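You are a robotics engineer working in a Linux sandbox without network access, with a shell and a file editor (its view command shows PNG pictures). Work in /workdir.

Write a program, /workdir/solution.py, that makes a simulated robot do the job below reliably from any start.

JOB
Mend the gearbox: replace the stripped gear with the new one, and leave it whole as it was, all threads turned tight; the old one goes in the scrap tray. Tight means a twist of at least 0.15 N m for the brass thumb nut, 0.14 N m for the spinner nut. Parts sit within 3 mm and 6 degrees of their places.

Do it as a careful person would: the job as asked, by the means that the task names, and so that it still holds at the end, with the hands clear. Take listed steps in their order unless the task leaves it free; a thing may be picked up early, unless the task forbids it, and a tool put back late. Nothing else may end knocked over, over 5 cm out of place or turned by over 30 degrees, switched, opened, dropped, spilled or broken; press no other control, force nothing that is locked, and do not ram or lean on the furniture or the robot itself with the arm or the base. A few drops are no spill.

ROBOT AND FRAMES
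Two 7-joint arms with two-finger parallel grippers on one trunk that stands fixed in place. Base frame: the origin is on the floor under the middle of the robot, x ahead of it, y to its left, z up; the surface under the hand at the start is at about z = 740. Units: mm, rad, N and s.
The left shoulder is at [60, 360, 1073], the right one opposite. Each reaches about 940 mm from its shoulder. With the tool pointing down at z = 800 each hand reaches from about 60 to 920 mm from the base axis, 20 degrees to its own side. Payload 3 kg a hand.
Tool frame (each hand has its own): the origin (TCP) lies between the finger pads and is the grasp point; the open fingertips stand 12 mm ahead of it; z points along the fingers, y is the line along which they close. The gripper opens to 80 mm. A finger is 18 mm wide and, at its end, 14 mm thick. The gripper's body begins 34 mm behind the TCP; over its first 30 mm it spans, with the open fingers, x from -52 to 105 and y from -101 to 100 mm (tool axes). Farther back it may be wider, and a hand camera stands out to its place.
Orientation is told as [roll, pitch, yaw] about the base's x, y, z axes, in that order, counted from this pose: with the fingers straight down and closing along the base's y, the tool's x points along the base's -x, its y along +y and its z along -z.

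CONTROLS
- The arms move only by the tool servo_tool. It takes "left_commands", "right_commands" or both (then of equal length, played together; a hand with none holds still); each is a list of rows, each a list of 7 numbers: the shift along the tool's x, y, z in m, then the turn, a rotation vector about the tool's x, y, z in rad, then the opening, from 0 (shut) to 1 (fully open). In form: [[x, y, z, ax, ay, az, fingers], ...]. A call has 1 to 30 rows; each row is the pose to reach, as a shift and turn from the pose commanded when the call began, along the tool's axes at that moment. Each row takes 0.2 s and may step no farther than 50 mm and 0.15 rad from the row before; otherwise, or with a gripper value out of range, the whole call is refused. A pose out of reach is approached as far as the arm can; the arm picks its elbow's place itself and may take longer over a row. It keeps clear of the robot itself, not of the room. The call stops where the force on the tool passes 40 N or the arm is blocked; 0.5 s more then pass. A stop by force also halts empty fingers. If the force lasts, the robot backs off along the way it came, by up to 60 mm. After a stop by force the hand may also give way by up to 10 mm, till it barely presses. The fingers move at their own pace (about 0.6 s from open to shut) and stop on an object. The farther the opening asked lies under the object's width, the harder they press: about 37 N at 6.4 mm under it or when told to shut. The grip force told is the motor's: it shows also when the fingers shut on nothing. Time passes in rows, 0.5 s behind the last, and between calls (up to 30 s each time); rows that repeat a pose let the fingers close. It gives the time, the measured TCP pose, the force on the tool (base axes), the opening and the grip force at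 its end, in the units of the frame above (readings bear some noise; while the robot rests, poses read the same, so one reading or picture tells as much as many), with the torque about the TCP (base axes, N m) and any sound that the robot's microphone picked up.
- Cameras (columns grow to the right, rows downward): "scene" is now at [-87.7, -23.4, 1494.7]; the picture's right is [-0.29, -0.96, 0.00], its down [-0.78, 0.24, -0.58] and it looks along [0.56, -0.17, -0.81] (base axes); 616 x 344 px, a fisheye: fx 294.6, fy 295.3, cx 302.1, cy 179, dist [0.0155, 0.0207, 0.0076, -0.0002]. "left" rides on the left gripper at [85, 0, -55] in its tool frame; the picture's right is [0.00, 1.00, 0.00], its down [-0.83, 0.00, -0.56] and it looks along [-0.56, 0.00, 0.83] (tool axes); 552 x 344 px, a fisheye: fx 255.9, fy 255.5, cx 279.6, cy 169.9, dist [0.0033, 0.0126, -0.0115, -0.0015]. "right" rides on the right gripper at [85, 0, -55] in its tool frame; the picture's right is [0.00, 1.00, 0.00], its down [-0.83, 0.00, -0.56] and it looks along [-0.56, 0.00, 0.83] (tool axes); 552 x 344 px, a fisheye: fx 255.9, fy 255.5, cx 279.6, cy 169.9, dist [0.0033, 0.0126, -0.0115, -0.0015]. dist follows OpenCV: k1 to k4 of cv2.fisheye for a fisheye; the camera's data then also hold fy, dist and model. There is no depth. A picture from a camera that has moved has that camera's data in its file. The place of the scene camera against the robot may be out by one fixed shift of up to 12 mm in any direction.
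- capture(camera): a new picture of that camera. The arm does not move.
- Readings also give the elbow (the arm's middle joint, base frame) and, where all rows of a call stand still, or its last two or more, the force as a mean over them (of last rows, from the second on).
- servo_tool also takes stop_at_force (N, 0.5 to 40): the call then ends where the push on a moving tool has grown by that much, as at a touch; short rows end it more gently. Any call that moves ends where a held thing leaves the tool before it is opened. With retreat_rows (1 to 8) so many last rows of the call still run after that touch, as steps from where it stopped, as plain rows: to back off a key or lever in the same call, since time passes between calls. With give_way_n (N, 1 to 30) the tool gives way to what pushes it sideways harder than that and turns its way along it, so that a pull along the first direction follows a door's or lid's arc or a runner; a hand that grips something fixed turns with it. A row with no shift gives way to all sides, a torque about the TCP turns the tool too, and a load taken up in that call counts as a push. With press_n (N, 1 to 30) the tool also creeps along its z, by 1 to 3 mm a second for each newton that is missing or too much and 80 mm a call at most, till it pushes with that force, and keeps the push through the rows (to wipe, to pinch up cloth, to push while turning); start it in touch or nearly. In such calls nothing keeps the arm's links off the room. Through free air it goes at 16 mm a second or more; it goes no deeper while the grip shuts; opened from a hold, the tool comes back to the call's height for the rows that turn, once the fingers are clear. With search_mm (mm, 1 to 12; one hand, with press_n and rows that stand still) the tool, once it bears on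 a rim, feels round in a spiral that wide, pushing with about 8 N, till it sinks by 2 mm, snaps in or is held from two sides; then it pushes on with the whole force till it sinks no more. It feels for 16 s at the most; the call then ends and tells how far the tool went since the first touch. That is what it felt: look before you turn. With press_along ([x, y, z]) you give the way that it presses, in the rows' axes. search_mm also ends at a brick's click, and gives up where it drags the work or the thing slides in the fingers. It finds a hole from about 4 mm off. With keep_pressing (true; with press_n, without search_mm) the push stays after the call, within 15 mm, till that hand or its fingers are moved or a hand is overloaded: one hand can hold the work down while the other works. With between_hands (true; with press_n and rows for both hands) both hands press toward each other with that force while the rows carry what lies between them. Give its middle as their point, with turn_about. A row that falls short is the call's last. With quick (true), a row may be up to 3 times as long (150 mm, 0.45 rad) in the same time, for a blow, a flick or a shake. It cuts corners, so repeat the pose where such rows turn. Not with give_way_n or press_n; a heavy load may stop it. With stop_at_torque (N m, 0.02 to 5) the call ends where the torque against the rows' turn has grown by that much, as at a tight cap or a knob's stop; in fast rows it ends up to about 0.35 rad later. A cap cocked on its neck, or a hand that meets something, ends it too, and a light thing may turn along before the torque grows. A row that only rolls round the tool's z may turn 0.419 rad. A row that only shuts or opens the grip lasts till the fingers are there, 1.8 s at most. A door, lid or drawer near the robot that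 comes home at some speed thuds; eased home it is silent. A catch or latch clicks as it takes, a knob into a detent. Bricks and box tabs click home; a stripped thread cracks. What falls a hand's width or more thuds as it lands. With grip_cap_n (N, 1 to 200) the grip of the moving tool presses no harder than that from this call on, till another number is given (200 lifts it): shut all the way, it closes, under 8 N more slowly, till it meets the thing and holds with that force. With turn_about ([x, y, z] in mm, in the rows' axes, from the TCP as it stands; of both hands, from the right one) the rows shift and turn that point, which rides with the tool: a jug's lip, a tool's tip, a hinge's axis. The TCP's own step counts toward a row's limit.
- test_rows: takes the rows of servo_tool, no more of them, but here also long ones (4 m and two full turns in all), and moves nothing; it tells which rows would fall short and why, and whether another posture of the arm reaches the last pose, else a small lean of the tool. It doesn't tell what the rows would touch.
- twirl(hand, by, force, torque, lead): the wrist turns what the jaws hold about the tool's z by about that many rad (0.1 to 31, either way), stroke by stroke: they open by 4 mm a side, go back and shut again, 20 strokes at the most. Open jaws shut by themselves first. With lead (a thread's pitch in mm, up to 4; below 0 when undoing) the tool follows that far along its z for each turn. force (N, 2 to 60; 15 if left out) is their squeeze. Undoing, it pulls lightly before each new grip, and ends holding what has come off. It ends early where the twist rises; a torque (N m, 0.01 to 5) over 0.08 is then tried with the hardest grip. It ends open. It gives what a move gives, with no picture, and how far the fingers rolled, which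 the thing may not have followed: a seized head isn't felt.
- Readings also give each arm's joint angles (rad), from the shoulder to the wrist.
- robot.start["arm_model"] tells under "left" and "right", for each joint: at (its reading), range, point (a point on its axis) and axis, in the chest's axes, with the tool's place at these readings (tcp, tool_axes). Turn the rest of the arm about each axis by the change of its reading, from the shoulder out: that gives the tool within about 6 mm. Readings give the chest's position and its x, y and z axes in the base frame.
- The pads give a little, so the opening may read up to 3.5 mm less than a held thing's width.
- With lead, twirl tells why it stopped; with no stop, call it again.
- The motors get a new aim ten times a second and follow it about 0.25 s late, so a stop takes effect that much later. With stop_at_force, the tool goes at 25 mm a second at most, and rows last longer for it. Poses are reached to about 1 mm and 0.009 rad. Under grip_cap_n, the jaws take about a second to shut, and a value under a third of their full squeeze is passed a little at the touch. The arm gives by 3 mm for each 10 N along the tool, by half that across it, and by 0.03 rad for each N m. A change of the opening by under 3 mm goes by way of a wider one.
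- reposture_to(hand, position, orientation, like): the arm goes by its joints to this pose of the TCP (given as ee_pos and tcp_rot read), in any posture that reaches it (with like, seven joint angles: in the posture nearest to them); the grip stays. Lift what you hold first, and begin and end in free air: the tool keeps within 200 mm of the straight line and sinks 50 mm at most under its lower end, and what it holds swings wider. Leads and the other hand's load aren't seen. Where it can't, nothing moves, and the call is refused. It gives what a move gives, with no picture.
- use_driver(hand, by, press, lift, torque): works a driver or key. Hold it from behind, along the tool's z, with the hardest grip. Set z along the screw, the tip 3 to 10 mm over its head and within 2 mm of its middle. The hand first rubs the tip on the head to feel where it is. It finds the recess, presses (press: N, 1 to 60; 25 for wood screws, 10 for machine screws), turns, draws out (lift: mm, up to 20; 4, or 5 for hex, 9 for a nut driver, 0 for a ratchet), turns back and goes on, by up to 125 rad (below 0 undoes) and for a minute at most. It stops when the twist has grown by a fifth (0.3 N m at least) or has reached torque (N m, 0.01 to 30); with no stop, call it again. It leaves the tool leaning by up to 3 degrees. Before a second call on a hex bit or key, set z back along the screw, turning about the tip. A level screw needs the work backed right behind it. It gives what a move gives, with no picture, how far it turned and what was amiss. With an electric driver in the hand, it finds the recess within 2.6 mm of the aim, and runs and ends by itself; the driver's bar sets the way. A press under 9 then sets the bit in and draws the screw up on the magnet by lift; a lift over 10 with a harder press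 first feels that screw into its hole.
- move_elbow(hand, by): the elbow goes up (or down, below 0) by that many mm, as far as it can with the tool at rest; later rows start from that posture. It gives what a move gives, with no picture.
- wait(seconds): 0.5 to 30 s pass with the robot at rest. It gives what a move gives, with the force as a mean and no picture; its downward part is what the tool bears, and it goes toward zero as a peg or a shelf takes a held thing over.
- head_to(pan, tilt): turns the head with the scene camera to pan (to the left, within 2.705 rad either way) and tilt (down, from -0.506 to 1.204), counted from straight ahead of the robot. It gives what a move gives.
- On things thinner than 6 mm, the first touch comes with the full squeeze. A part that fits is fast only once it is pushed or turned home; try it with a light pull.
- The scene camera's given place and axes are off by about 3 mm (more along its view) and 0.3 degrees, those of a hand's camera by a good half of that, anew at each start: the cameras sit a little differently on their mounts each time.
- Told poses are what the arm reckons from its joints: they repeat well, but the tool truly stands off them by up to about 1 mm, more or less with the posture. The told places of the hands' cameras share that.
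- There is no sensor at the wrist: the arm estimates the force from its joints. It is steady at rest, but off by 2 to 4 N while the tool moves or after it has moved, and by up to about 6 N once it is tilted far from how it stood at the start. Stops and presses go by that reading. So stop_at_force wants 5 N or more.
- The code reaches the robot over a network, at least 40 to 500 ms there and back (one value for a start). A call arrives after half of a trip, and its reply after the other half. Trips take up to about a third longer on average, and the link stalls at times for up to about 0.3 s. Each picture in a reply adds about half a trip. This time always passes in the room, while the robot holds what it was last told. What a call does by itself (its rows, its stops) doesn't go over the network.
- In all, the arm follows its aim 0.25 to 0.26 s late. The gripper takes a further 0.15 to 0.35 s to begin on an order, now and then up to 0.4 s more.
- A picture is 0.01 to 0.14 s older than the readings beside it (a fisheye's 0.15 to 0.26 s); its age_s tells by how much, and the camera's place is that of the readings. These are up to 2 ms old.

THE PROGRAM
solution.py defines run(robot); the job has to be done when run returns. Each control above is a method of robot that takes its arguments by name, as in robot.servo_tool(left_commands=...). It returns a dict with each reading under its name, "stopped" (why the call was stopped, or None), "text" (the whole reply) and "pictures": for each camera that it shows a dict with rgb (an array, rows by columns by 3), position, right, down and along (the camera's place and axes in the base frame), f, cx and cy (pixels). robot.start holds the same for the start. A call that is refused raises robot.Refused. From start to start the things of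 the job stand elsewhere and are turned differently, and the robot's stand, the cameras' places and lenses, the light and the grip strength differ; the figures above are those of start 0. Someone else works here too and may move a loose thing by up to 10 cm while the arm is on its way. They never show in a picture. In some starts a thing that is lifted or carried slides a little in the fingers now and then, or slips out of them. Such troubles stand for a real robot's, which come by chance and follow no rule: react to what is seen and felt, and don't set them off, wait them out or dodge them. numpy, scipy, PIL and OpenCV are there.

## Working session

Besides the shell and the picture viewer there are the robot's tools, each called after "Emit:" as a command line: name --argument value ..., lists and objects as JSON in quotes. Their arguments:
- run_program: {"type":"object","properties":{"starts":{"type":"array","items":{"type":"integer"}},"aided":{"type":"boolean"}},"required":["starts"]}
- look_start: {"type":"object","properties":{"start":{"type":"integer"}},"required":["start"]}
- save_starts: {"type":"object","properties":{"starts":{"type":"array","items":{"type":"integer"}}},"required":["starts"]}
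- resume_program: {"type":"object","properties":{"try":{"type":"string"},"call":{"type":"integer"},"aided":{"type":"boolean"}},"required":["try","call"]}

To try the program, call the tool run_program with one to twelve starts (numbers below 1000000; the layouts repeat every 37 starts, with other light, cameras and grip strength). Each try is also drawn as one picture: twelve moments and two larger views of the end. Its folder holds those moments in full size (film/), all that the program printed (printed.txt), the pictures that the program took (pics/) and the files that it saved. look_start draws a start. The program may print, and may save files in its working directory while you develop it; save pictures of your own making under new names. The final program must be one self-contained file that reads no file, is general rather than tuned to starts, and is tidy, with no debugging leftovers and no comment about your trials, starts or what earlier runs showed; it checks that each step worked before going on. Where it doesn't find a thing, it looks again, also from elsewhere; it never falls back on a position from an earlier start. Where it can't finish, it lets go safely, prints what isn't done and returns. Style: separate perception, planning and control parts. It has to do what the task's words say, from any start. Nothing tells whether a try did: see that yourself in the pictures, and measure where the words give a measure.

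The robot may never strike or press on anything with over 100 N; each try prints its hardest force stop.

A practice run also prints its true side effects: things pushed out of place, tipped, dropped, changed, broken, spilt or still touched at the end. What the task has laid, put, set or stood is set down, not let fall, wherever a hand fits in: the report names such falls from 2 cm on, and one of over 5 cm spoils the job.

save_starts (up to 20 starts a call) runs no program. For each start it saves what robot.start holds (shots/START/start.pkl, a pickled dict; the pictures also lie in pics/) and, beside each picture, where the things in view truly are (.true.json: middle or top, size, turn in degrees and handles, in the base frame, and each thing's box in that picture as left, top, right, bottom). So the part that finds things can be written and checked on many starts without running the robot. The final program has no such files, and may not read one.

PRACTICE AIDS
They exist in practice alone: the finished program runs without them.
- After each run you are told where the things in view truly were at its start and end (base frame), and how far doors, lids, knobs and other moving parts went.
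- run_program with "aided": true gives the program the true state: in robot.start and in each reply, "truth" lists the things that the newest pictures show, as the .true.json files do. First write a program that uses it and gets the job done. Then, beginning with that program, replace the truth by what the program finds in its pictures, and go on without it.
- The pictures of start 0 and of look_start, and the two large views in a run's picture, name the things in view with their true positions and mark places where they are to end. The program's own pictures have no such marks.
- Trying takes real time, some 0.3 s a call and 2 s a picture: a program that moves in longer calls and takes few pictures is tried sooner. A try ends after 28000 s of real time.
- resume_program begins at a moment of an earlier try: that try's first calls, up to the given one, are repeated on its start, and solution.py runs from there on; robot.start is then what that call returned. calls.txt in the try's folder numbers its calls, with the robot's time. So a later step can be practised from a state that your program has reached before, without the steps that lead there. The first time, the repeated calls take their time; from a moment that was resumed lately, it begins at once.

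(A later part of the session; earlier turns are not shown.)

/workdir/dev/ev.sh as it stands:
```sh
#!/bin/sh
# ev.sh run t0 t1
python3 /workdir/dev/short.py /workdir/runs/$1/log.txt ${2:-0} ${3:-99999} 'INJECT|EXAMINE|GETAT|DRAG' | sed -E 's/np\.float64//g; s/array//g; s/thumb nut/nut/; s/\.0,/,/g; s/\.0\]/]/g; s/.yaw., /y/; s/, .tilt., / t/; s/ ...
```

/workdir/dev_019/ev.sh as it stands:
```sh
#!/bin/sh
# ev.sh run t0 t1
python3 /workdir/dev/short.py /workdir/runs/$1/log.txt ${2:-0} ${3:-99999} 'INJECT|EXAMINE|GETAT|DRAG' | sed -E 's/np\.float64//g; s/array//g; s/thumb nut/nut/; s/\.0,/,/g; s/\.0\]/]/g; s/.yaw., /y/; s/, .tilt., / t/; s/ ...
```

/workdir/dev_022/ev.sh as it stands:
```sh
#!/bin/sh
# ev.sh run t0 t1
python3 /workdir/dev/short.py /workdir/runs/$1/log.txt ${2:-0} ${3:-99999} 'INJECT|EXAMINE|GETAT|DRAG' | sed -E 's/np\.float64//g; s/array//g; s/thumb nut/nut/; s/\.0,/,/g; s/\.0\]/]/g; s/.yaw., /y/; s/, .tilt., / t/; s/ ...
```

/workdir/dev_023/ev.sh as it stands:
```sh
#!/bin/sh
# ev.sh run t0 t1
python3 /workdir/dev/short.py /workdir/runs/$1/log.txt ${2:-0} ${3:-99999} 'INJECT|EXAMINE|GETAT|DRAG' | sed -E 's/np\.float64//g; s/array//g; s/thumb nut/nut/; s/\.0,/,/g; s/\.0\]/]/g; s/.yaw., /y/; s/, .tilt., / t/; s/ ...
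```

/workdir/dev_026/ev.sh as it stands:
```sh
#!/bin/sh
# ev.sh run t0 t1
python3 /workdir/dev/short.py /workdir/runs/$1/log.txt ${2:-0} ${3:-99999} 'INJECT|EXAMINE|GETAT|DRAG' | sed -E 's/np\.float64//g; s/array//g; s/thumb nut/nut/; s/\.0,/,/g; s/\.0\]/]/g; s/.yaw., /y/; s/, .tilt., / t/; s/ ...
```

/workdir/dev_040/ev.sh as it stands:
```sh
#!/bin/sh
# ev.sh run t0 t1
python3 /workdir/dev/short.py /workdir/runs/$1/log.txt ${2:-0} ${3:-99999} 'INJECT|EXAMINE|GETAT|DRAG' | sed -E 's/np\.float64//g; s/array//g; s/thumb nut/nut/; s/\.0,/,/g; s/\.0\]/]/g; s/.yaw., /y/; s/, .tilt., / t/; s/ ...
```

Emit:
run_program --starts '[27,64,65,66,67,68,69,70,71,72,73,74]' --aided true

```text
start 27: the program ran to its end; ended at 1564 s after 793 calls; force stops 0; side effects: none; picture: runs/043_start27/film.png
truly, at the start (base frame, mm): new gear middle [645.0, 115.0, 763.0], turned 9.0 degrees; gear guard middle [800.0, 250.0, 826.0], turned -90.0 degrees; slow flyer propeller middle [800.0, 250.0, 859.0], turned -90.0 degrees; brass thumb nut middle [800.0, 306.0, 837.0], turned -90.0 degrees; brass thumb nut middle [800.0, 194.0, 837.0], turned -90.0 degrees; spinner nut middle [800.0, 250.0, 880.0], turned -90.0 degrees; stripped gear middle [800.0, 250.0, 831.0], turned -90.0 degrees; scrap tray top [860.0, -5.0, 744.0], turned -90.0 degrees; quad propeller middle [706.0, -310.0, 763.0], turned -90.0 degrees
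truly, at the end (base frame, mm): new gear middle [800.0, 250.0, 831.0], turned 177.0 degrees; gear guard middle [800.0, 250.0, 826.0], turned -90.0 degrees; slow flyer propeller middle [800.0, 250.0, 859.0], turned -92.0 degrees; brass thumb nut middle [800.0, 306.0, 837.0], turned -120.0 degrees; brass thumb nut middle [800.0, 194.0, 837.0], turned -153.0 degrees; spinner nut middle [800.0, 250.0, 880.0], turned -118.0 degrees; stripped gear middle [849.0, -30.0, 767.0], turned -116.0 degrees; scrap tray top [860.0, -5.0, 744.0], turned -90.0 degrees; drive parts board middle [780.0, 515.0, 752.0], turned -90.0 degrees; quadcopter frame middle [800.0, -550.0, 767.0], turned -90.0 degrees; quad propeller middle [706.0, -310.0, 763.0], turned -90.0 degrees; alloy thumb nut middle [693.0, -745.0, 757.0], turned -90.0 degrees; quad propeller middle [762.0, -310.0, 763.0], turned -90.0 degrees; spacer sleeve middle [745.0, -745.0, 763.0], turned -90.0 degrees; propeller board middle [790.0, -310.0, 752.0], turned -90.0 degrees; alloy thumb nut middle [693.0, -795.0, 757.0], turned -90.0 degrees
the spinner nut has left the fingers; trying again
the fingers did not close on the spinner nut; trying again
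the spinner nut has left the fingers; trying again
the fingers did not close on the spinner nut; trying again
the spinner nut has left the fingers; trying again
the first thumb nut has left the fingers; trying again
the fingers did not close on the first thumb nut; trying again
the first thumb nut has left the fingers; trying again
the first thumb nut has left the fingers; trying again
the guard has left the fingers; trying again
the new gear has left the fingers; trying again
the fingers did not close on the new gear; trying again
the new gear has left the fingers; trying again
the fingers did not close on the new gear; trying again
the new gear has left the fingers; trying again
the fingers did not close on the new gear; trying again
the guard has left the fingers; trying again
the fingers did not close on the guard; trying again
The gearbox is mended and the stripped gear is in the scrap tray.

start 64: the program ran to its end; ended at 2380 s after 982 calls; force stops 0; side effects: none; picture: runs/043_start64/film.png
truly, at the start (base frame, mm): new gear middle [645.0, 116.0, 763.0], turned 9.0 degrees; gear guard middle [800.0, 250.0, 826.0], turned -90.0 degrees; slow flyer propeller middle [800.0, 250.0, 859.0], turned -90.0 degrees; brass thumb nut middle [800.0, 306.0, 837.0], turned -90.0 degrees; brass thumb nut middle [800.0, 194.0, 837.0], turned -90.0 degrees; spinner nut middle [800.0, 250.0, 880.0], turned -90.0 degrees; stripped gear middle [800.0, 250.0, 831.0], turned -90.0 degrees; scrap tray top [860.0, -5.0, 744.0], turned -90.0 degrees; drive parts board middle [780.0, 515.0, 752.0], turned -90.0 degrees
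truly, at the end (base frame, mm): new gear middle [800.0, 250.0, 831.0], turned 111.0 degrees; gear guard middle [800.0, 249.0, 826.0], turned -90.0 degrees; slow flyer propeller middle [764.0, 248.0, 753.0], turned -96.0 degrees; brass thumb nut middle [800.0, 194.0, 837.0], turned -57.0 degrees; spinner nut middle [677.0, 516.0, 765.0], turned -92.0 degrees; stripped gear middle [846.0, -31.0, 767.0], turned -106.0 degrees; scrap tray top [860.0, -5.0, 744.0], turned -90.0 degrees; drive parts board middle [780.0, 515.0, 752.0], turned -90.0 degrees; quadcopter frame middle [800.0, -550.0, 767.0], turned -90.0 degrees; quad propeller middle [706.0, -310.0, 763.0], turned -90.0 degrees; alloy thumb nut middle [693.0, -745.0, 757.0], turned -90.0 degrees; quad propeller middle [762.0, -310.0, 763.0], turned -90.0 degrees; spacer sleeve middle [745.0, -745.0, 763.0], turned -90.0 degrees; propeller board middle [790.0, -310.0, 752.0], turned -90.0 degrees; alloy thumb nut middle [693.0, -795.0, 757.0], turned -90.0 degrees; quad propeller middle [818.0, -310.0, 763.0], turned -90.0 degrees
the propeller has left the fingers; trying again
the first thumb nut has left the fingers; trying again
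the fingers did not close on the first thumb nut; trying again
the first thumb nut has left the fingers; trying again
the fingers did not close on the first thumb nut; trying again
the first thumb nut has left the fingers; trying again
the fingers did not close on the first thumb nut; trying again
the second thumb nut has left the fingers; trying again
the fingers did not close on the second thumb nut; trying again
the second thumb nut has left the fingers; trying again
the second thumb nut has left the fingers; trying again
the fingers did not close on the second thumb nut; trying again
the propeller has left the fingers; trying again
the fingers did not close on the propeller; trying again
the propeller has left the fingers; trying again
the fingers did not close on the propeller; trying again
Stopped: the propeller is nowhere to be seen.
Not done: fit the propeller; fit the spinner nut; see that the stripped gear is still in the tray.

start 65: the program ran to its end; ended at 1449 s after 720 calls; force stops 0; side effects: none; picture: runs/043_start65/film.png
truly, at the start (base frame, mm): new gear middle [624.0, 169.0, 763.0], turned -92.0 degrees; gear guard middle [750.0, 250.0, 826.0], turned -90.0 degrees; slow flyer propeller middle [750.0, 250.0, 859.0], turned -90.0 degrees; brass thumb nut middle [750.0, 306.0, 837.0], turned -90.0 degrees; brass thumb nut middle [750.0, 194.0, 837.0], turned -90.0 degrees; spinner nut middle [750.0, 250.0, 880.0], turned -90.0 degrees; stripped gear middle [750.0, 250.0, 831.0], turned -90.0 degrees; scrap tray top [635.0, -39.0, 744.0], turned -41.0 degrees; scrap tray middle [635.0, -39.0, 754.0], turned -41.0 degrees
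truly, at the end (base frame, mm): new gear middle [750.0, 250.0, 831.0], turned 12.0 degrees; gear guard middle [750.0, 250.0, 826.0], turned -90.0 degrees; slow flyer propeller middle [750.0, 250.0, 859.0], turned -91.0 degrees; brass thumb nut middle [750.0, 194.0, 837.0], turned 71.0 degrees; spinner nut middle [750.0, 250.0, 880.0], turned 149.0 degrees; stripped gear middle [635.0, -38.0, 767.0], turned -115.0 degrees; scrap tray top [635.0, -39.0, 744.0], turned -41.0 degrees; drive parts board middle [730.0, 515.0, 752.0], turned -90.0 degrees; quadcopter frame middle [750.0, -550.0, 767.0], turned -90.0 degrees; quad propeller middle [656.0, -310.0, 763.0], turned -90.0 degrees; quad propeller middle [712.0, -310.0, 763.0], turned -90.0 degrees; alloy thumb nut middle [643.0, -745.0, 757.0], turned -90.0 degrees; spacer sleeve middle [695.0, -745.0, 763.0], turned -90.0 degrees; quad propeller middle [768.0, -310.0, 763.0], turned -90.0 degrees; propeller board middle [740.0, -310.0, 752.0], turned -90.0 degrees; quad speed controller middle [758.0, -760.0, 762.0], turned -90.0 degrees
the first thumb nut has left the fingers; trying again
the fingers did not close on the first thumb nut; trying again
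the first thumb nut has left the fingers; trying again
the fingers did not close on the first thumb nut; trying again
the first thumb nut has left the fingers; trying again
the second thumb nut has left the fingers; trying again
the fingers did not close on the second thumb nut; trying again
the guard has left the fingers; trying again
the fingers did not close on the guard; trying again
the guard has left the fingers; trying again
the spinner nut has left the fingers; trying again
The gearbox is mended and the stripped gear is in the scrap tray.

start 66: the program ran to its end; ended at 2081 s after 836 calls; force stops 0; side effects: none; picture: runs/043_start66/film.png
truly, at the start (base frame, mm): new gear middle [716.0, -126.0, 763.0], turned 59.0 degrees; gear guard middle [800.0, 150.0, 826.0], turned -90.0 degrees; slow flyer propeller middle [800.0, 150.0, 859.0], turned -90.0 degrees; brass thumb nut middle [800.0, 206.0, 837.0], turned -90.0 degrees; brass thumb nut middle [800.0, 94.0, 837.0], turned -90.0 degrees; spinner nut middle [800.0, 150.0, 880.0], turned -90.0 degrees; stripped gear middle [800.0, 150.0, 831.0], turned -90.0 degrees; scrap tray top [860.0, -105.0, 744.0], turned -90.0 degrees; quad propeller middle [706.0, -410.0, 763.0], turned -90.0 degrees; quad propeller middle [762.0, -410.0, 763.0], turned -90.0 degrees; quad propeller middle [818.0, -410.0, 763.0], turned -90.0 degrees; propeller board middle [790.0, -410.0, 752.0], turned -90.0 degrees; quad propeller middle [874.0, -410.0, 763.0], turned -90.0 degrees; scrap tray middle [860.0, -105.0, 754.0], turned -90.0 degrees; drive parts board middle [780.0, 415.0, 752.0], turned -90.0 degrees
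truly, at the end (base frame, mm): new gear middle [800.0, 150.0, 831.0], turned 172.0 degrees; gear guard middle [801.0, 149.0, 826.0], turned -90.0 degrees; slow flyer propeller middle [800.0, 149.0, 859.0], turned -91.0 degrees; brass thumb nut middle [800.0, 206.0, 837.0], turned -157.0 degrees; brass thumb nut middle [800.0, 94.0, 837.0], turned 176.0 degrees; spinner nut middle [800.0, 150.0, 880.0], turned 174.0 degrees; stripped gear middle [847.0, -107.0, 767.0], turned -128.0 degrees; scrap tray top [860.0, -105.0, 744.0], turned -90.0 degrees; quad propeller middle [706.0, -410.0, 763.0], turned -90.0 degrees; quad propeller middle [762.0, -410.0, 763.0], turned -90.0 degrees; drive parts board middle [781.0, 415.0, 752.0], turned -90.0 degrees; propeller board middle [790.0, -410.0, 752.0], turned -90.0 degrees; quad propeller middle [818.0, -410.0, 763.0], turned -90.0 degrees; quadcopter frame middle [800.0, -650.0, 767.0], turned -90.0 degrees; quad propeller middle [874.0, -410.0, 763.0], turned -90.0 degrees; alloy thumb nut middle [693.0, -845.0, 757.0], turned -90.0 degrees
the guard has left the fingers; trying again
the fingers did not close on the guard; trying again
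the guard has left the fingers; trying again
the guard has left the fingers; trying again
the stripped gear has left the fingers; trying again
the stripped gear has left the fingers; trying again
the fingers did not close on the stripped gear; trying again
the stripped gear has left the fingers; trying again
the second thumb nut has left the fingers; trying again
the fingers did not close on the second thumb nut; trying again
the second thumb nut has left the fingers; trying again
the fingers did not close on the second thumb nut; trying again
the second thumb nut has left the fingers; trying again
the fingers did not close on the second thumb nut; trying again
the propeller has left the fingers; trying again
the fingers did not close on the propeller; trying again
The gearbox is mended and the stripped gear is in the scrap tray.

start 67: the program ran to its end; ended at 1695 s after 712 calls; force stops 0; side effects: none; picture: runs/043_start67/film.png
truly, at the start (base frame, mm): new gear middle [665.0, 49.0, 763.0], turned 38.0 degrees; gear guard middle [800.0, 250.0, 826.0], turned -90.0 degrees; slow flyer propeller middle [800.0, 250.0, 859.0], turned -90.0 degrees; brass thumb nut middle [800.0, 306.0, 837.0], turned -90.0 degrees; brass thumb nut middle [800.0, 194.0, 837.0], turned -90.0 degrees; spinner nut middle [800.0, 250.0, 880.0], turned -90.0 degrees; stripped gear middle [800.0, 250.0, 831.0], turned -90.0 degrees; scrap tray top [834.0, 74.0, 744.0], turned 173.0 degrees
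truly, at the end (base frame, mm): new gear middle [800.0, 249.0, 831.0], turned 148.0 degrees; gear guard middle [800.0, 249.0, 826.0], turned 90.0 degrees; slow flyer propeller middle [800.0, 249.0, 859.0], turned -91.0 degrees; brass thumb nut middle [800.0, 306.0, 837.0], turned -155.0 degrees; brass thumb nut middle [800.0, 194.0, 837.0], turned -144.0 degrees; spinner nut middle [800.0, 250.0, 881.0], turned 136.0 degrees; stripped gear middle [835.0, 74.0, 767.0], turned -101.0 degrees; scrap tray top [834.0, 74.0, 744.0], turned 173.0 degrees; drive parts board middle [782.0, 515.0, 752.0], turned -90.0 degrees; quadcopter frame middle [800.0, -550.0, 767.0], turned -90.0 degrees; quad propeller middle [706.0, -310.0, 763.0], turned -90.0 degrees; alloy thumb nut middle [693.0, -745.0, 757.0], turned -90.0 degrees; quad propeller middle [762.0, -310.0, 763.0], turned -90.0 degrees; spacer sleeve middle [745.0, -745.0, 763.0], turned -90.0 degrees; propeller board middle [790.0, -310.0, 752.0], turned -90.0 degrees; alloy thumb nut middle [693.0, -795.0, 757.0], turned -90.0 degrees
the propeller has left the fingers; trying again
the fingers did not close on the propeller; trying again
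the fingers did not close on the propeller; trying again
the left hand was stopped: it fell short; trying again
the propeller has left the fingers; trying again
the guard has left the fingers; trying again
the fingers did not close on the guard; trying again
the guard has left the fingers; trying again
the fingers did not close on the guard; trying again
the spinner nut has left the fingers; trying again
the spinner nut has left the fingers; trying again
the fingers did not close on the spinner nut; trying again
The gearbox is mended and the stripped gear is in the scrap tray.

start 68: the program ran to its end; ended at 1659 s after 789 calls; force stops 1, the hardest at 40 N; side effects: none; picture: runs/043_start68/film.png
truly, at the start (base frame, mm): new gear middle [619.0, 338.0, 763.0], turned -165.0 degrees; gear guard middle [750.0, 300.0, 826.0], turned -90.0 degrees; slow flyer propeller middle [750.0, 300.0, 859.0], turned -90.0 degrees; brass thumb nut middle [750.0, 356.0, 837.0], turned -90.0 degrees; brass thumb nut middle [750.0, 244.0, 837.0], turned -90.0 degrees; spinner nut middle [750.0, 300.0, 880.0], turned -90.0 degrees; stripped gear middle [750.0, 300.0, 831.0], turned -90.0 degrees; scrap tray top [810.0, 45.0, 744.0], turned -90.0 degrees
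truly, at the end (base frame, mm): new gear middle [750.0, 300.0, 831.0], turned -75.0 degrees; gear guard middle [750.0, 299.0, 826.0], turned -90.0 degrees; slow flyer propeller middle [750.0, 299.0, 859.0], turned -91.0 degrees; brass thumb nut middle [750.0, 244.0, 837.0], turned -95.0 degrees; spinner nut middle [750.0, 300.0, 880.0], turned 95.0 degrees; stripped gear middle [796.0, 71.0, 767.0], turned -106.0 degrees; scrap tray top [810.0, 45.0, 744.0], turned -90.0 degrees; quadcopter frame middle [750.0, -500.0, 767.0], turned -90.0 degrees; drive parts board middle [730.0, 565.0, 752.0], turned -90.0 degrees; alloy thumb nut middle [643.0, -695.0, 757.0], turned -90.0 degrees; spacer sleeve middle [695.0, -695.0, 763.0], turned -90.0 degrees; alloy thumb nut middle [643.0, -745.0, 757.0], turned -90.0 degrees; quad speed controller middle [758.0, -710.0, 762.0], turned -90.0 degrees; spacer sleeve middle [695.0, -745.0, 763.0], turned -90.0 degrees; quad propeller middle [656.0, -260.0, 763.0], turned -90.0 degrees; quad propeller middle [712.0, -260.0, 763.0], turned -90.0 degrees
the spinner nut has left the fingers; trying again
the fingers did not close on the spinner nut; trying again
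the propeller has left the fingers; trying again
the fingers did not close on the propeller; trying again
the second thumb nut has left the fingers; trying again
the fingers did not close on the second thumb nut; trying again
the guard has left the fingers; trying again
the fingers did not close on the guard; trying again
the stripped gear has left the fingers; trying again
the first thumb nut has left the fingers; trying again
the fingers did not close on the first thumb nut; trying again
The gearbox is mended and the stripped gear is in the scrap tray.

start 69: the program ran to its end; ended at 1551 s after 763 calls; force stops 0; side effects: none; picture: runs/043_start69/film.png
truly, at the start (base frame, mm): new gear middle [659.0, -69.0, 763.0], turned 88.0 degrees; gear guard middle [750.0, 150.0, 826.0], turned -90.0 degrees; slow flyer propeller middle [750.0, 150.0, 859.0], turned -90.0 degrees; brass thumb nut middle [750.0, 206.0, 837.0], turned -90.0 degrees; brass thumb nut middle [750.0, 94.0, 837.0], turned -90.0 degrees; spinner nut middle [750.0, 150.0, 880.0], turned -90.0 degrees; stripped gear middle [750.0, 150.0, 831.0], turned -90.0 degrees; scrap tray top [810.0, -105.0, 744.0], turned -90.0 degrees; quad propeller middle [656.0, -410.0, 763.0], turned -90.0 degrees; quad propeller middle [712.0, -410.0, 763.0], turned -90.0 degrees
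truly, at the end (base frame, mm): new gear middle [750.0, 150.0, 831.0], turned -41.0 degrees; gear guard middle [750.0, 150.0, 826.0], turned -90.0 degrees; slow flyer propeller middle [750.0, 149.0, 859.0], turned -90.0 degrees; brass thumb nut middle [750.0, 206.0, 837.0], turned 37.0 degrees; brass thumb nut middle [750.0, 94.0, 837.0], turned -145.0 degrees; spinner nut middle [750.0, 150.0, 881.0], turned 159.0 degrees; stripped gear middle [812.0, -104.0, 767.0], turned -113.0 degrees; scrap tray top [810.0, -105.0, 744.0], turned -90.0 degrees; quad propeller middle [656.0, -410.0, 763.0], turned -90.0 degrees; quad propeller middle [712.0, -410.0, 763.0], turned -90.0 degrees; drive parts board middle [730.0, 415.0, 752.0], turned -90.0 degrees; quad propeller middle [768.0, -410.0, 763.0], turned -90.0 degrees; propeller board middle [740.0, -410.0, 752.0], turned -90.0 degrees; quadcopter frame middle [750.0, -650.0, 767.0], turned -90.0 degrees; quad propeller middle [824.0, -410.0, 763.0], turned -90.0 degrees; alloy thumb nut middle [643.0, -845.0, 757.0], turned -90.0 degrees
the first thumb nut has left the fingers; trying again
the guard has left the fingers; trying again
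the fingers did not close on the guard; trying again
the guard has left the fingers; trying again
the fingers did not close on the guard; trying again
the guard has left the fingers; trying again
the fingers did not close on the guard; trying again
the first thumb nut has left the fingers; trying again
the fingers did not close on the first thumb nut; trying again
the propeller has left the fingers; trying again
the fingers did not close on the propeller; trying again
The gearbox is mended and the stripped gear is in the scrap tray.

start 70: the program ran to its end; ended at 2220 s after 1035 calls; force stops 0; side effects: dv nut1 on the floor; picture: runs/043_start70/film.png
truly, at the start (base frame, mm): new gear middle [740.0, -46.0, 763.0], turned 115.0 degrees; gear guard middle [800.0, 150.0, 826.0], turned -90.0 degrees; slow flyer propeller middle [800.0, 150.0, 859.0], turned -90.0 degrees; brass thumb nut middle [800.0, 206.0, 837.0], turned -90.0 degrees; brass thumb nut middle [800.0, 94.0, 837.0], turned -90.0 degrees; spinner nut middle [800.0, 150.0, 880.0], turned -90.0 degrees; stripped gear middle [800.0, 150.0, 831.0], turned -90.0 degrees; scrap tray top [860.0, -105.0, 744.0], turned -90.0 degrees
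truly, at the end (base frame, mm): new gear middle [800.0, 150.0, 831.0], turned -138.0 degrees; gear guard middle [801.0, 149.0, 826.0], turned -90.0 degrees; slow flyer propeller middle [739.0, 413.0, 754.0], turned -93.0 degrees; brass thumb nut middle [800.0, 206.0, 837.0], turned -94.0 degrees; stripped gear middle [849.0, -132.0, 767.0], turned -40.0 degrees; scrap tray top [860.0, -105.0, 744.0], turned -90.0 degrees; quad propeller middle [706.0, -410.0, 763.0], turned -90.0 degrees; quad propeller middle [762.0, -410.0, 763.0], turned -90.0 degrees; drive parts board middle [782.0, 415.0, 752.0], turned -90.0 degrees; propeller board middle [790.0, -410.0, 752.0], turned -90.0 degrees; quad propeller middle [818.0, -410.0, 763.0], turned -90.0 degrees; quadcopter frame middle [800.0, -650.0, 767.0], turned -90.0 degrees; quad propeller middle [874.0, -410.0, 763.0], turned -90.0 degrees; alloy thumb nut middle [693.0, -845.0, 757.0], turned -90.0 degrees; spacer sleeve middle [745.0, -845.0, 763.0], turned -90.0 degrees
the propeller has left the fingers; trying again
the propeller has left the fingers; trying again
the first thumb nut has left the fingers; trying again
the fingers did not close on the first thumb nut; trying again
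the second thumb nut has left the fingers; trying again
the fingers did not close on the second thumb nut; trying again
the second thumb nut has left the fingers; trying again
the guard has left the fingers; trying again
the fingers did not close on the guard; trying again
the stripped gear has left the fingers; trying again
the stripped gear has left the fingers; trying again
the fingers did not close on the stripped gear; trying again
the guard has left the fingers; trying again
the fingers did not close on the guard; trying again
the guard has left the fingers; trying again
the fingers did not close on the guard; trying again
the guard has left the fingers; trying again
the fingers did not close on the guard; trying again
the second thumb nut has left the fingers; trying again
the second thumb nut has left the fingers; trying again
the fingers did not close on the second thumb nut; trying again
the second thumb nut has left the fingers; trying again
the second thumb nut has left the fingers; trying again
Stopped: the second thumb nut is nowhere to be seen.
Not done: fit the second thumb nut; fit the propeller; fit the spinner nut; see that the stripped gear is still in the tray.

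start 71: the program ran to its end; ended at 2455 s after 1101 calls; force stops 0; side effects: dv spinner on the floor; picture: runs/043_start71/film.png
truly, at the start (base frame, mm): new gear middle [686.0, 285.0, 763.0], turned 179.0 degrees; gear guard middle [800.0, 250.0, 826.0], turned -90.0 degrees; slow flyer propeller middle [800.0, 250.0, 859.0], turned -90.0 degrees; brass thumb nut middle [800.0, 306.0, 837.0], turned -90.0 degrees; brass thumb nut middle [800.0, 194.0, 837.0], turned -90.0 degrees; spinner nut middle [800.0, 250.0, 880.0], turned -90.0 degrees; stripped gear middle [800.0, 250.0, 831.0], turned -90.0 degrees; scrap tray top [746.0, 13.0, 744.0], turned -121.0 degrees
truly, at the end (base frame, mm): new gear middle [801.0, 250.0, 831.0], turned -143.0 degrees; gear guard middle [801.0, 250.0, 826.0], turned -90.0 degrees; slow flyer propeller middle [800.0, 249.0, 859.0], turned -90.0 degrees; brass thumb nut middle [800.0, 306.0, 837.0], turned 93.0 degrees; brass thumb nut middle [800.0, 194.0, 837.0], turned -102.0 degrees; spinner nut middle [535.0, 314.0, 11.0], turned -104.0 degrees; stripped gear middle [746.0, 13.0, 767.0], turned -108.0 degrees; scrap tray top [746.0, 13.0, 744.0], turned -121.0 degrees; drive parts board middle [779.0, 515.0, 752.0], turned -90.0 degrees; quadcopter frame middle [800.0, -550.0, 767.0], turned -90.0 degrees; quad propeller middle [706.0, -310.0, 763.0], turned -90.0 degrees; alloy thumb nut middle [693.0, -745.0, 757.0], turned -90.0 degrees; quad propeller middle [762.0, -310.0, 763.0], turned -90.0 degrees; spacer sleeve middle [745.0, -745.0, 763.0], turned -90.0 degrees; propeller board middle [790.0, -310.0, 752.0], turned -90.0 degrees; alloy thumb nut middle [693.0, -795.0,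 757.0], turned -90.0 degrees
the spinner nut has left the fingers; trying again
the spinner nut is nowhere to be seen; leaving it until the gearbox is bare
the second thumb nut has left the fingers; trying again
the fingers did not close on the second thumb nut; trying again
the guard has left the fingers; trying again
the fingers did not close on the guard; trying again
the second thumb nut has left the fingers; trying again
the fingers did not close on the second thumb nut; trying again
the propeller has left the fingers; trying again
the fingers did not close on the propeller; trying again
the propeller has left the fingers; trying again
Stopped: the spinner nut is nowhere to be seen.
Not done: fit the spinner nut; see that the stripped gear is still in the tray.

start 72: the program ran to its end; ended at 2242 s after 1086 calls; force stops 0; side effects: none; picture: runs/043_start72/film.png
truly, at the start (base frame, mm): new gear middle [635.0, -106.0, 763.0], turned 129.0 degrees; gear guard middle [750.0, 100.0, 826.0], turned -90.0 degrees; slow flyer propeller middle [750.0, 100.0, 859.0], turned -90.0 degrees; brass thumb nut middle [750.0, 156.0, 837.0], turned -90.0 degrees; brass thumb nut middle [750.0, 44.0, 837.0], turned -90.0 degrees; spinner nut middle [750.0, 100.0, 880.0], turned -90.0 degrees; stripped gear middle [750.0, 100.0, 831.0], turned -90.0 degrees; scrap tray top [810.0, -155.0, 744.0], turned -90.0 degrees; drive parts board middle [730.0, 365.0, 752.0], turned -90.0 degrees
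truly, at the end (base frame, mm): new gear middle [751.0, 100.0, 831.0], turned -133.0 degrees; gear guard middle [750.0, 99.0, 826.0], turned -90.0 degrees; slow flyer propeller middle [750.0, 100.0, 859.0], turned -91.0 degrees; brass thumb nut middle [750.0, 156.0, 837.0], turned -59.0 degrees; brass thumb nut middle [750.0, 44.0, 837.0], turned -170.0 degrees; spinner nut middle [750.0, 100.0, 880.0], turned -134.0 degrees; stripped gear middle [811.0, -156.0, 767.0], turned -141.0 degrees; scrap tray top [810.0, -155.0, 744.0], turned -90.0 degrees; quad propeller middle [656.0, -460.0, 763.0], turned -90.0 degrees; quad propeller middle [712.0, -460.0, 763.0], turned -90.0 degrees; quad propeller middle [768.0, -460.0, 763.0], turned -90.0 degrees; propeller board middle [740.0, -460.0, 752.0], turned -90.0 degrees; quad propeller middle [824.0, -460.0, 763.0], turned -90.0 degrees; drive parts board middle [730.0, 365.0, 752.0], turned -90.0 degrees; quadcopter frame middle [750.0, -700.0, 767.0], turned -90.0 degrees
the spinner nut has left the fingers; trying again
the fingers did not close on the spinner nut; trying again
the spinner nut has left the fingers; trying again
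the first thumb nut has left the fingers; trying again
the fingers did not close on the first thumb nut; trying again
the second thumb nut has left the fingers; trying again
the fingers did not close on the second thumb nut; trying again
the second thumb nut has left the fingers; trying again
the second thumb nut has left the fingers; trying again
the second thumb nut has left the fingers; trying again
the guard has left the fingers; trying again
the fingers did not close on the guard; trying again
the guard has left the fingers; trying again
the fingers did not close on the guard; trying again
the guard has left the fingers; trying again
the stripped gear has left the fingers; trying again
the stripped gear has left the fingers; trying again
the new gear has left the fingers; trying again
the fingers did not close on the new gear; trying again
the new gear has left the fingers; trying again
the fingers did not close on the new gear; trying again
the new gear has left the fingers; trying again
the fingers did not close on the new gear; trying again
the propeller has left the fingers; trying again
the propeller has left the fingers; trying again
the fingers did not close on the propeller; trying again
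The gearbox is mended and the stripped gear is in the scrap tray.

start 73: the program ran to its end; ended at 2139 s after 902 calls; force stops 0; side effects: none; picture: runs/043_start73/film.png
truly, at the start (base frame, mm): new gear middle [672.0, 203.0, 763.0], turned -177.0 degrees; gear guard middle [800.0, 200.0, 826.0], turned -90.0 degrees; slow flyer propeller middle [800.0, 200.0, 859.0], turned -90.0 degrees; brass thumb nut middle [800.0, 256.0, 837.0], turned -90.0 degrees; brass thumb nut middle [800.0, 144.0, 837.0], turned -90.0 degrees; spinner nut middle [800.0, 200.0, 880.0], turned -90.0 degrees; stripped gear middle [800.0, 200.0, 831.0], turned -90.0 degrees; scrap tray top [787.0, -44.0, 744.0], turned 143.0 degrees
truly, at the end (base frame, mm): new gear middle [800.0, 200.0, 831.0], turned -82.0 degrees; gear guard middle [801.0, 199.0, 826.0], turned -90.0 degrees; slow flyer propeller middle [800.0, 200.0, 859.0], turned -90.0 degrees; brass thumb nut middle [800.0, 256.0, 837.0], turned 19.0 degrees; brass thumb nut middle [800.0, 144.0, 837.0], turned -164.0 degrees; spinner nut middle [800.0, 200.0, 881.0], turned -138.0 degrees; stripped gear middle [786.0, -44.0, 767.0], turned -109.0 degrees; scrap tray top [787.0, -44.0, 744.0], turned 143.0 degrees; quad propeller middle [706.0, -360.0, 763.0], turned -90.0 degrees; drive parts board middle [780.0, 465.0, 752.0], turned -90.0 degrees; quadcopter frame middle [800.0, -600.0, 767.0], turned -90.0 degrees; quad propeller middle [762.0, -360.0, 763.0], turned -90.0 degrees; propeller board middle [790.0, -360.0, 752.0], turned -90.0 degrees; quad propeller middle [818.0, -360.0, 763.0], turned -90.0 degrees; alloy thumb nut middle [693.0, -795.0, 757.0], turned -90.0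 degrees; quad propeller middle [874.0, -360.0, 763.0], turned -90.0 degrees
the first thumb nut has left the fingers; trying again
the fingers did not close on the first thumb nut; trying again
the guard has left the fingers; trying again
the fingers did not close on the guard; trying again
the stripped gear has left the fingers; trying again
the guard has left the fingers; trying again
the fingers did not close on the guard; trying again
the second thumb nut has left the fingers; trying again
the second thumb nut has left the fingers; trying again
the fingers did not close on the second thumb nut; trying again
the second thumb nut has left the fingers; trying again
the fingers did not close on the second thumb nut; trying again
the propeller has left the fingers; trying again
the fingers did not close on the propeller; trying again
the spinner nut has left the fingers; trying again
the spinner nut has left the fingers; trying again
the fingers did not close on the spinner nut; trying again
the spinner nut has left the fingers; trying again
the fingers did not close on the spinner nut; trying again
The gearbox is mended and the stripped gear is in the scrap tray.

start 74: the program ran to its end; ended at 997 s after 479 calls; force stops 1, the hardest at 40 N; side effects: none; picture: runs/043_start74/film.png
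truly, at the start (base frame, mm): new gear middle [609.0, 88.0, 763.0], turned 159.0 degrees; gear guard middle [750.0, 100.0, 826.0], turned -90.0 degrees; slow flyer propeller middle [750.0, 100.0, 859.0], turned -90.0 degrees; brass thumb nut middle [750.0, 156.0, 837.0], turned -90.0 degrees; brass thumb nut middle [750.0, 44.0, 837.0], turned -90.0 degrees; spinner nut middle [750.0, 100.0, 880.0], turned -90.0 degrees; stripped gear middle [750.0, 100.0, 831.0], turned -90.0 degrees; scrap tray top [703.0, -136.0, 744.0], turned 118.0 degrees; drive parts board middle [730.0, 365.0, 752.0], turned -90.0 degrees
truly, at the end (base frame, mm): new gear middle [751.0, 100.0, 831.0], turned -104.0 degrees; gear guard middle [750.0, 99.0, 826.0], turned -90.0 degrees; slow flyer propeller middle [684.0, 368.0, 754.0], turned -91.0 degrees; brass thumb nut middle [621.0, 306.0, 770.0], turned 48.0 degrees; spinner nut middle [627.0, 374.0, 765.0], turned 18.0 degrees; stripped gear middle [695.0, -116.0, 767.0], turned -55.0 degrees; scrap tray top [703.0, -136.0, 744.0], turned 118.0 degrees; quad propeller middle [656.0, -460.0, 763.0], turned -90.0 degrees; quad propeller middle [712.0, -460.0, 763.0], turned -90.0 degrees; quad propeller middle [768.0, -460.0, 763.0], turned -90.0 degrees; propeller board middle [740.0, -460.0, 752.0], turned -90.0 degrees; quad propeller middle [824.0, -460.0, 763.0], turned -90.0 degrees; drive parts board middle [733.0, 370.0, 752.0], turned -92.0 degrees; quadcopter frame middle [750.0, -700.0, 767.0], turned -90.0 degrees
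the propeller has left the fingers; trying again
the fingers did not close on the propeller; trying again
the propeller has left the fingers; trying again
the stripped gear has left the fingers; trying again
the fingers did not close on the stripped gear; trying again
the guard has left the fingers; trying again
the fingers did not close on the guard; trying again
the first thumb nut has left the fingers; trying again
the fingers did not close on the first thumb nut; trying again
Stopped: the first thumb nut is nowhere to be seen.
Not done: fit the first thumb nut; fit the second thumb nut; fit the propeller; fit the spinner nut; see that the stripped gear is still in the tray.
```

```bash
cd /workdir; sh dev/ev.sh 043_start74 | tail -12; echo; sh dev/ev.sh 043_start64 | tail -22; echo; sh dev/ev.sh 043_start70 | tail -22; echo; sh dev/ev.sh 043_start71 | head -8; grep -c INJECT runs/043_*/log.txt | tr '\n' ' '
```

```text
650.2 EXAMINE stripped gear [640.2 98.1 747. ] True [643.9 96.6 748. ] yaw -37 lean 0 slope 0 TRUE ([646, 97, 767], y-9 t9)
650.2 GETAT stripped gear [643.9 96.6 748. ] lean 0 side 1 pitch 0 turn 0
685.9 GETAT new gear [604.3 88.0 740. ] lean 0 side 1 pitch 0 turn 0
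728.9 GETAT guard [742.9 396.3 757. ] lean 0 side 1 pitch 0 turn 0
741.2 INJECT guard [642.1 91.4 852. ] ['carry', 'slide_on']
784.9 EXAMINE guard [641.9 137.4 747. ] True [639.0 134.0 740. ] yaw -90 lean 0 slope 0 TRUE ([639, 133, 744], y-90 t0)
808.3 DRAG Pose(pos=([639.0, 134.0, 760. ]), yaw=0, pitch=(0.0), roll=0.0) [599.0 134.0 760. ]
832.5 EXAMINE guard [599.9 138.5 747. ] True [599.1 134.7 740. ] yaw -90 lean 0 slope 0 TRUE ([599, 134, 744], y-90 t0)
832.5 GETAT guard [599.1 134.7 740. ] lean 0 side 1 pitch 0 turn 0
874.3 GETAT first nut [622.2 430.2 749. ] lean 0 side 1 pitch 0 turn 0
889.8 INJECT first nut [620.0 309.7 804. ] ['carry', 'start_thread']
987.4 EXAMINE first nut [ 654.1 -448.0 747. ] False TRUE ([621, 306, 770], y48 t0)

1726.1 EXAMINE propeller [1104.7 90.8 747. ] False TRUE ([764, 248, 753], y-96 t0)
1764.7 EXAMINE propeller [853.7 683.9 747. ] False TRUE ([764, 248, 753], y-96 t0)
1792.1 EXAMINE propeller [ 592.0 -147.3 747. ] False TRUE ([764, 248, 753], y-96 t0)
1823.6 EXAMINE propeller [1001.2 588.9 747. ] False TRUE ([764, 248, 753], y-96 t0)
1851.5 EXAMINE propeller [590.9 287.3 747. ] False TRUE ([764, 248, 753], y-96 t0)
1886.5 EXAMINE propeller [1110.4 56.2 747. ] False TRUE ([764, 248, 753], y-96 t0)
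1916.2 EXAMINE propeller [932.5 -16.6 747. ] False TRUE ([764, 248, 753], y-96 t0)
1945.0 EXAMINE propeller [825.9 245.8 811. ] False TRUE ([764, 248, 753], y-96 t0)
1972.7 EXAMINE propeller [590.8 -5. 747. ] False TRUE ([764, 248, 753], y-96 t0)
2004.1 EXAMINE propeller [589.9 392.1 747. ] False TRUE ([764, 248, 753], y-96 t0)
2032.4 EXAMINE propeller [589.1 134.4 747. ] False TRUE ([764, 248, 753], y-96 t0)
2054.8 EXAMINE propeller [830.5 258.3 830. ] False TRUE ([764, 248, 753], y-96 t0)
2087.3 EXAMINE propeller [974.2 125.9 747. ] False TRUE ([764, 248, 753], y-96 t0)
2116.4 EXAMINE propeller [797.2 17.7 747. ] False TRUE ([764, 248, 753], y-96 t0)
2137.6 EXAMINE propeller [751.5 251.9 811. ] False TRUE ([764, 248, 753], y-96 t0)
2163.1 EXAMINE propeller [806.6 599.7 747. ] False TRUE ([764, 248, 753], y-96 t0)
2201.3 EXAMINE propeller [735.7 681.9 747. ] False TRUE ([764, 248, 753], y-96 t0)
2246.7 EXAMINE propeller [794.4 674.8 747. ] False TRUE ([764, 248, 753], y-96 t0)
2280.7 EXAMINE propeller [1089.7 -325.2 747. ] False TRUE ([764, 248, 753], y-96 t0)
2312.1 EXAMINE propeller [774.1 693.4 747. ] False TRUE ([764, 248, 753], y-96 t0)
2341.8 EXAMINE propeller [896.6 693.3 747. ] False TRUE ([764, 248, 753], y-96 t0)
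2369.7 EXAMINE propeller [ 798.3 -488.8 747. ] False TRUE ([764, 248, 753], y-96 t0)

1427.8 GETAT guard [794.6 442.1 757. ] lean 0 side 1 pitch 0 turn 0
1441.0 INJECT guard [703.4 223.4 842. ] ['carry', 'slide_on']
1488.3 EXAMINE guard [704.9 241.2 747. ] True [707.4 238.6 740. ] yaw -79 lean 0 slope 0 TRUE ([707, 239, 744], y-79 t0)
1512.4 DRAG Pose(pos=([707.4, 238.6 , 760. ]), yaw=0, pitch=(0.0), roll=0.0) [637.4 238.6 760. ]
1537.8 EXAMINE guard [636.9 241.5 747. ] True [637.7 237.8 740. ] yaw -79 lean 0 slope 0 TRUE ([638, 238, 744], y-79 t0)
1537.8 GETAT guard [637.7 237.8 740. ] lean 0 side 1 pitch 0 turn 0
1599.1 EXAMINE guard [651.9 195.3 747. ] True [651.2 191.6 740. ] yaw -78 lean 0 slope 0 TRUE ([651, 192, 744], y-79 t0)
1599.1 GETAT guard [651.2 191.6 740. ] lean 0 side 1 pitch 0 turn 0
1650.3 GETAT first nut [672.3 472.1 749. ] lean 0 side 1 pitch 0 turn 0
1800.2 GETAT second nut [674.5 353.1 749. ] lean 0 side 1 pitch 0 turn 0
1816.2 INJECT second nut [674.5 353.9 803.7 ] ['carry', 'start_thread']
1850.0 EXAMINE second nut [674.0 353.1 747. ] True [674.0 352.5 749. ] yaw 18 lean 0 slope 0 TRUE ([674, 353, 756], y38 t0)
1850.0 GETAT second nut [674.0 352.5 749. ] lean 0 side 1 pitch 0 turn 0
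1917.8 EXAMINE second nut [607.6 140.1 747. ] True [610. 138.9 740. ] yaw 52 lean 180 slope 0 astray TRUE ([610, 140, 747], y-46 t180)
1917.8 GETAT second nut [610. 138.9 740. ] lean 180 side 1 pitch 52 turn 0
1980.0 EXAMINE second nut [681.9 94.1 747. ] True [687.9 91.7 740. ] yaw 332 lean 90 slope 0 astray TRUE ([685, 94, 752], y66 t90)
1980.0 GETAT second nut [687.9 91.7 740. ] lean 90 side -1 pitch 0 turn 180
2043.2 EXAMINE second nut [649.5 102.8 747. ] True [654.9 103.4 740. ] yaw 494 lean 90 slope 0 astray TRUE ([657, 103, 752], y50 t90)
2043.2 GETAT second nut [654.9 103.4 740. ] lean 90 side 1 pitch -35 turn 180
2153.0 EXAMINE second nut [ 760.9 -400.0 747. ] False TRUE ([693, -845, 757], y-90 t0)
2181.7 EXAMINE second nut [ 818.5 -400.3 747. ] False TRUE ([693, -845, 757], y-90 t0)
2210.8 EXAMINE second nut [ 703.9 -407.8 747. ] False TRUE ([693, -845, 757], y-90 t0)

113.1 INJECT spinner nut [666.2 278.8 807. ] ['carry']
147.1 EXAMINE spinner nut [872.0 327.2 747. ] False TRUE ([535, 314, 11], y-104 t115)
170.0 EXAMINE spinner nut [792.0 342.1 811. ] False TRUE ([535, 314, 11], y-104 t115)
196.3 EXAMINE spinner nut [766.2 329.6 811. ] False TRUE ([535, 314, 11], y-104 t115)
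224.7 EXAMINE spinner nut [827.4 348.4 854. ] False TRUE ([535, 314, 11], y-104 t115)
251.4 EXAMINE spinner nut [887.6 326.2 747. ] False TRUE ([535, 314, 11], y-104 t115)
277.5 EXAMINE spinner nut [768.1 238.2 830. ] False TRUE ([535, 314, 11], y-104 t115)
304.3 EXAMINE spinner nut [785.1 316.8 811. ] False TRUE ([535, 314, 11], y-104 t115)
runs/043_start27/log.txt:11 runs/043_start64/log.txt:9 runs/043_start65/log.txt:7 runs/043_start66/log.txt:10 runs/043_start67/log.txt:6 runs/043_start68/log.txt:6 runs/043_start69/log.txt:6 runs/043_start70/log.txt:11 runs/043_start71/log.txt:6 runs/043_start72/log.txt:15 runs/043_start73/log.txt:12 runs/043_start74/log.txt:5 
```

```bash
cd /workdir && cat > /tmp/last.py <<'E'
import sys,glob,cv2,numpy as np
d=sys.argv[1]; a,b=int(sys.argv[2]),int(sys.argv[3]); st=int(sys.argv[4]) if len(sys.argv)>4 else 1
fs=sorted([f for f in glob.glob(d+'/pics/*.png') if 'scene' not in f],key=lambda f:int(f.split('/')[-1].split('_')[0]))
fs=fs[a:b or None:st]; im=[cv2.putText(cv2.imread(f),f.split('/')[-1],(5,20),0,0.6,(255,255,255),1) for f in fs]
while len(im)%3: im.append(im[0]*0)
cv2.imwrite(sys.argv[5] if len(sys.argv)>5 else '/tmp/a.png',np.vstack([np.hstack(im[i:i+3]) for i in range(0,len(im),3)]))
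E
python3 /tmp/last.py runs/043_start74 -11 -5 1 /tmp/a.png; python3 /tmp/last.py runs/043_start64 -30 0 3 /tmp/b.png
```

```text
(no output)
```

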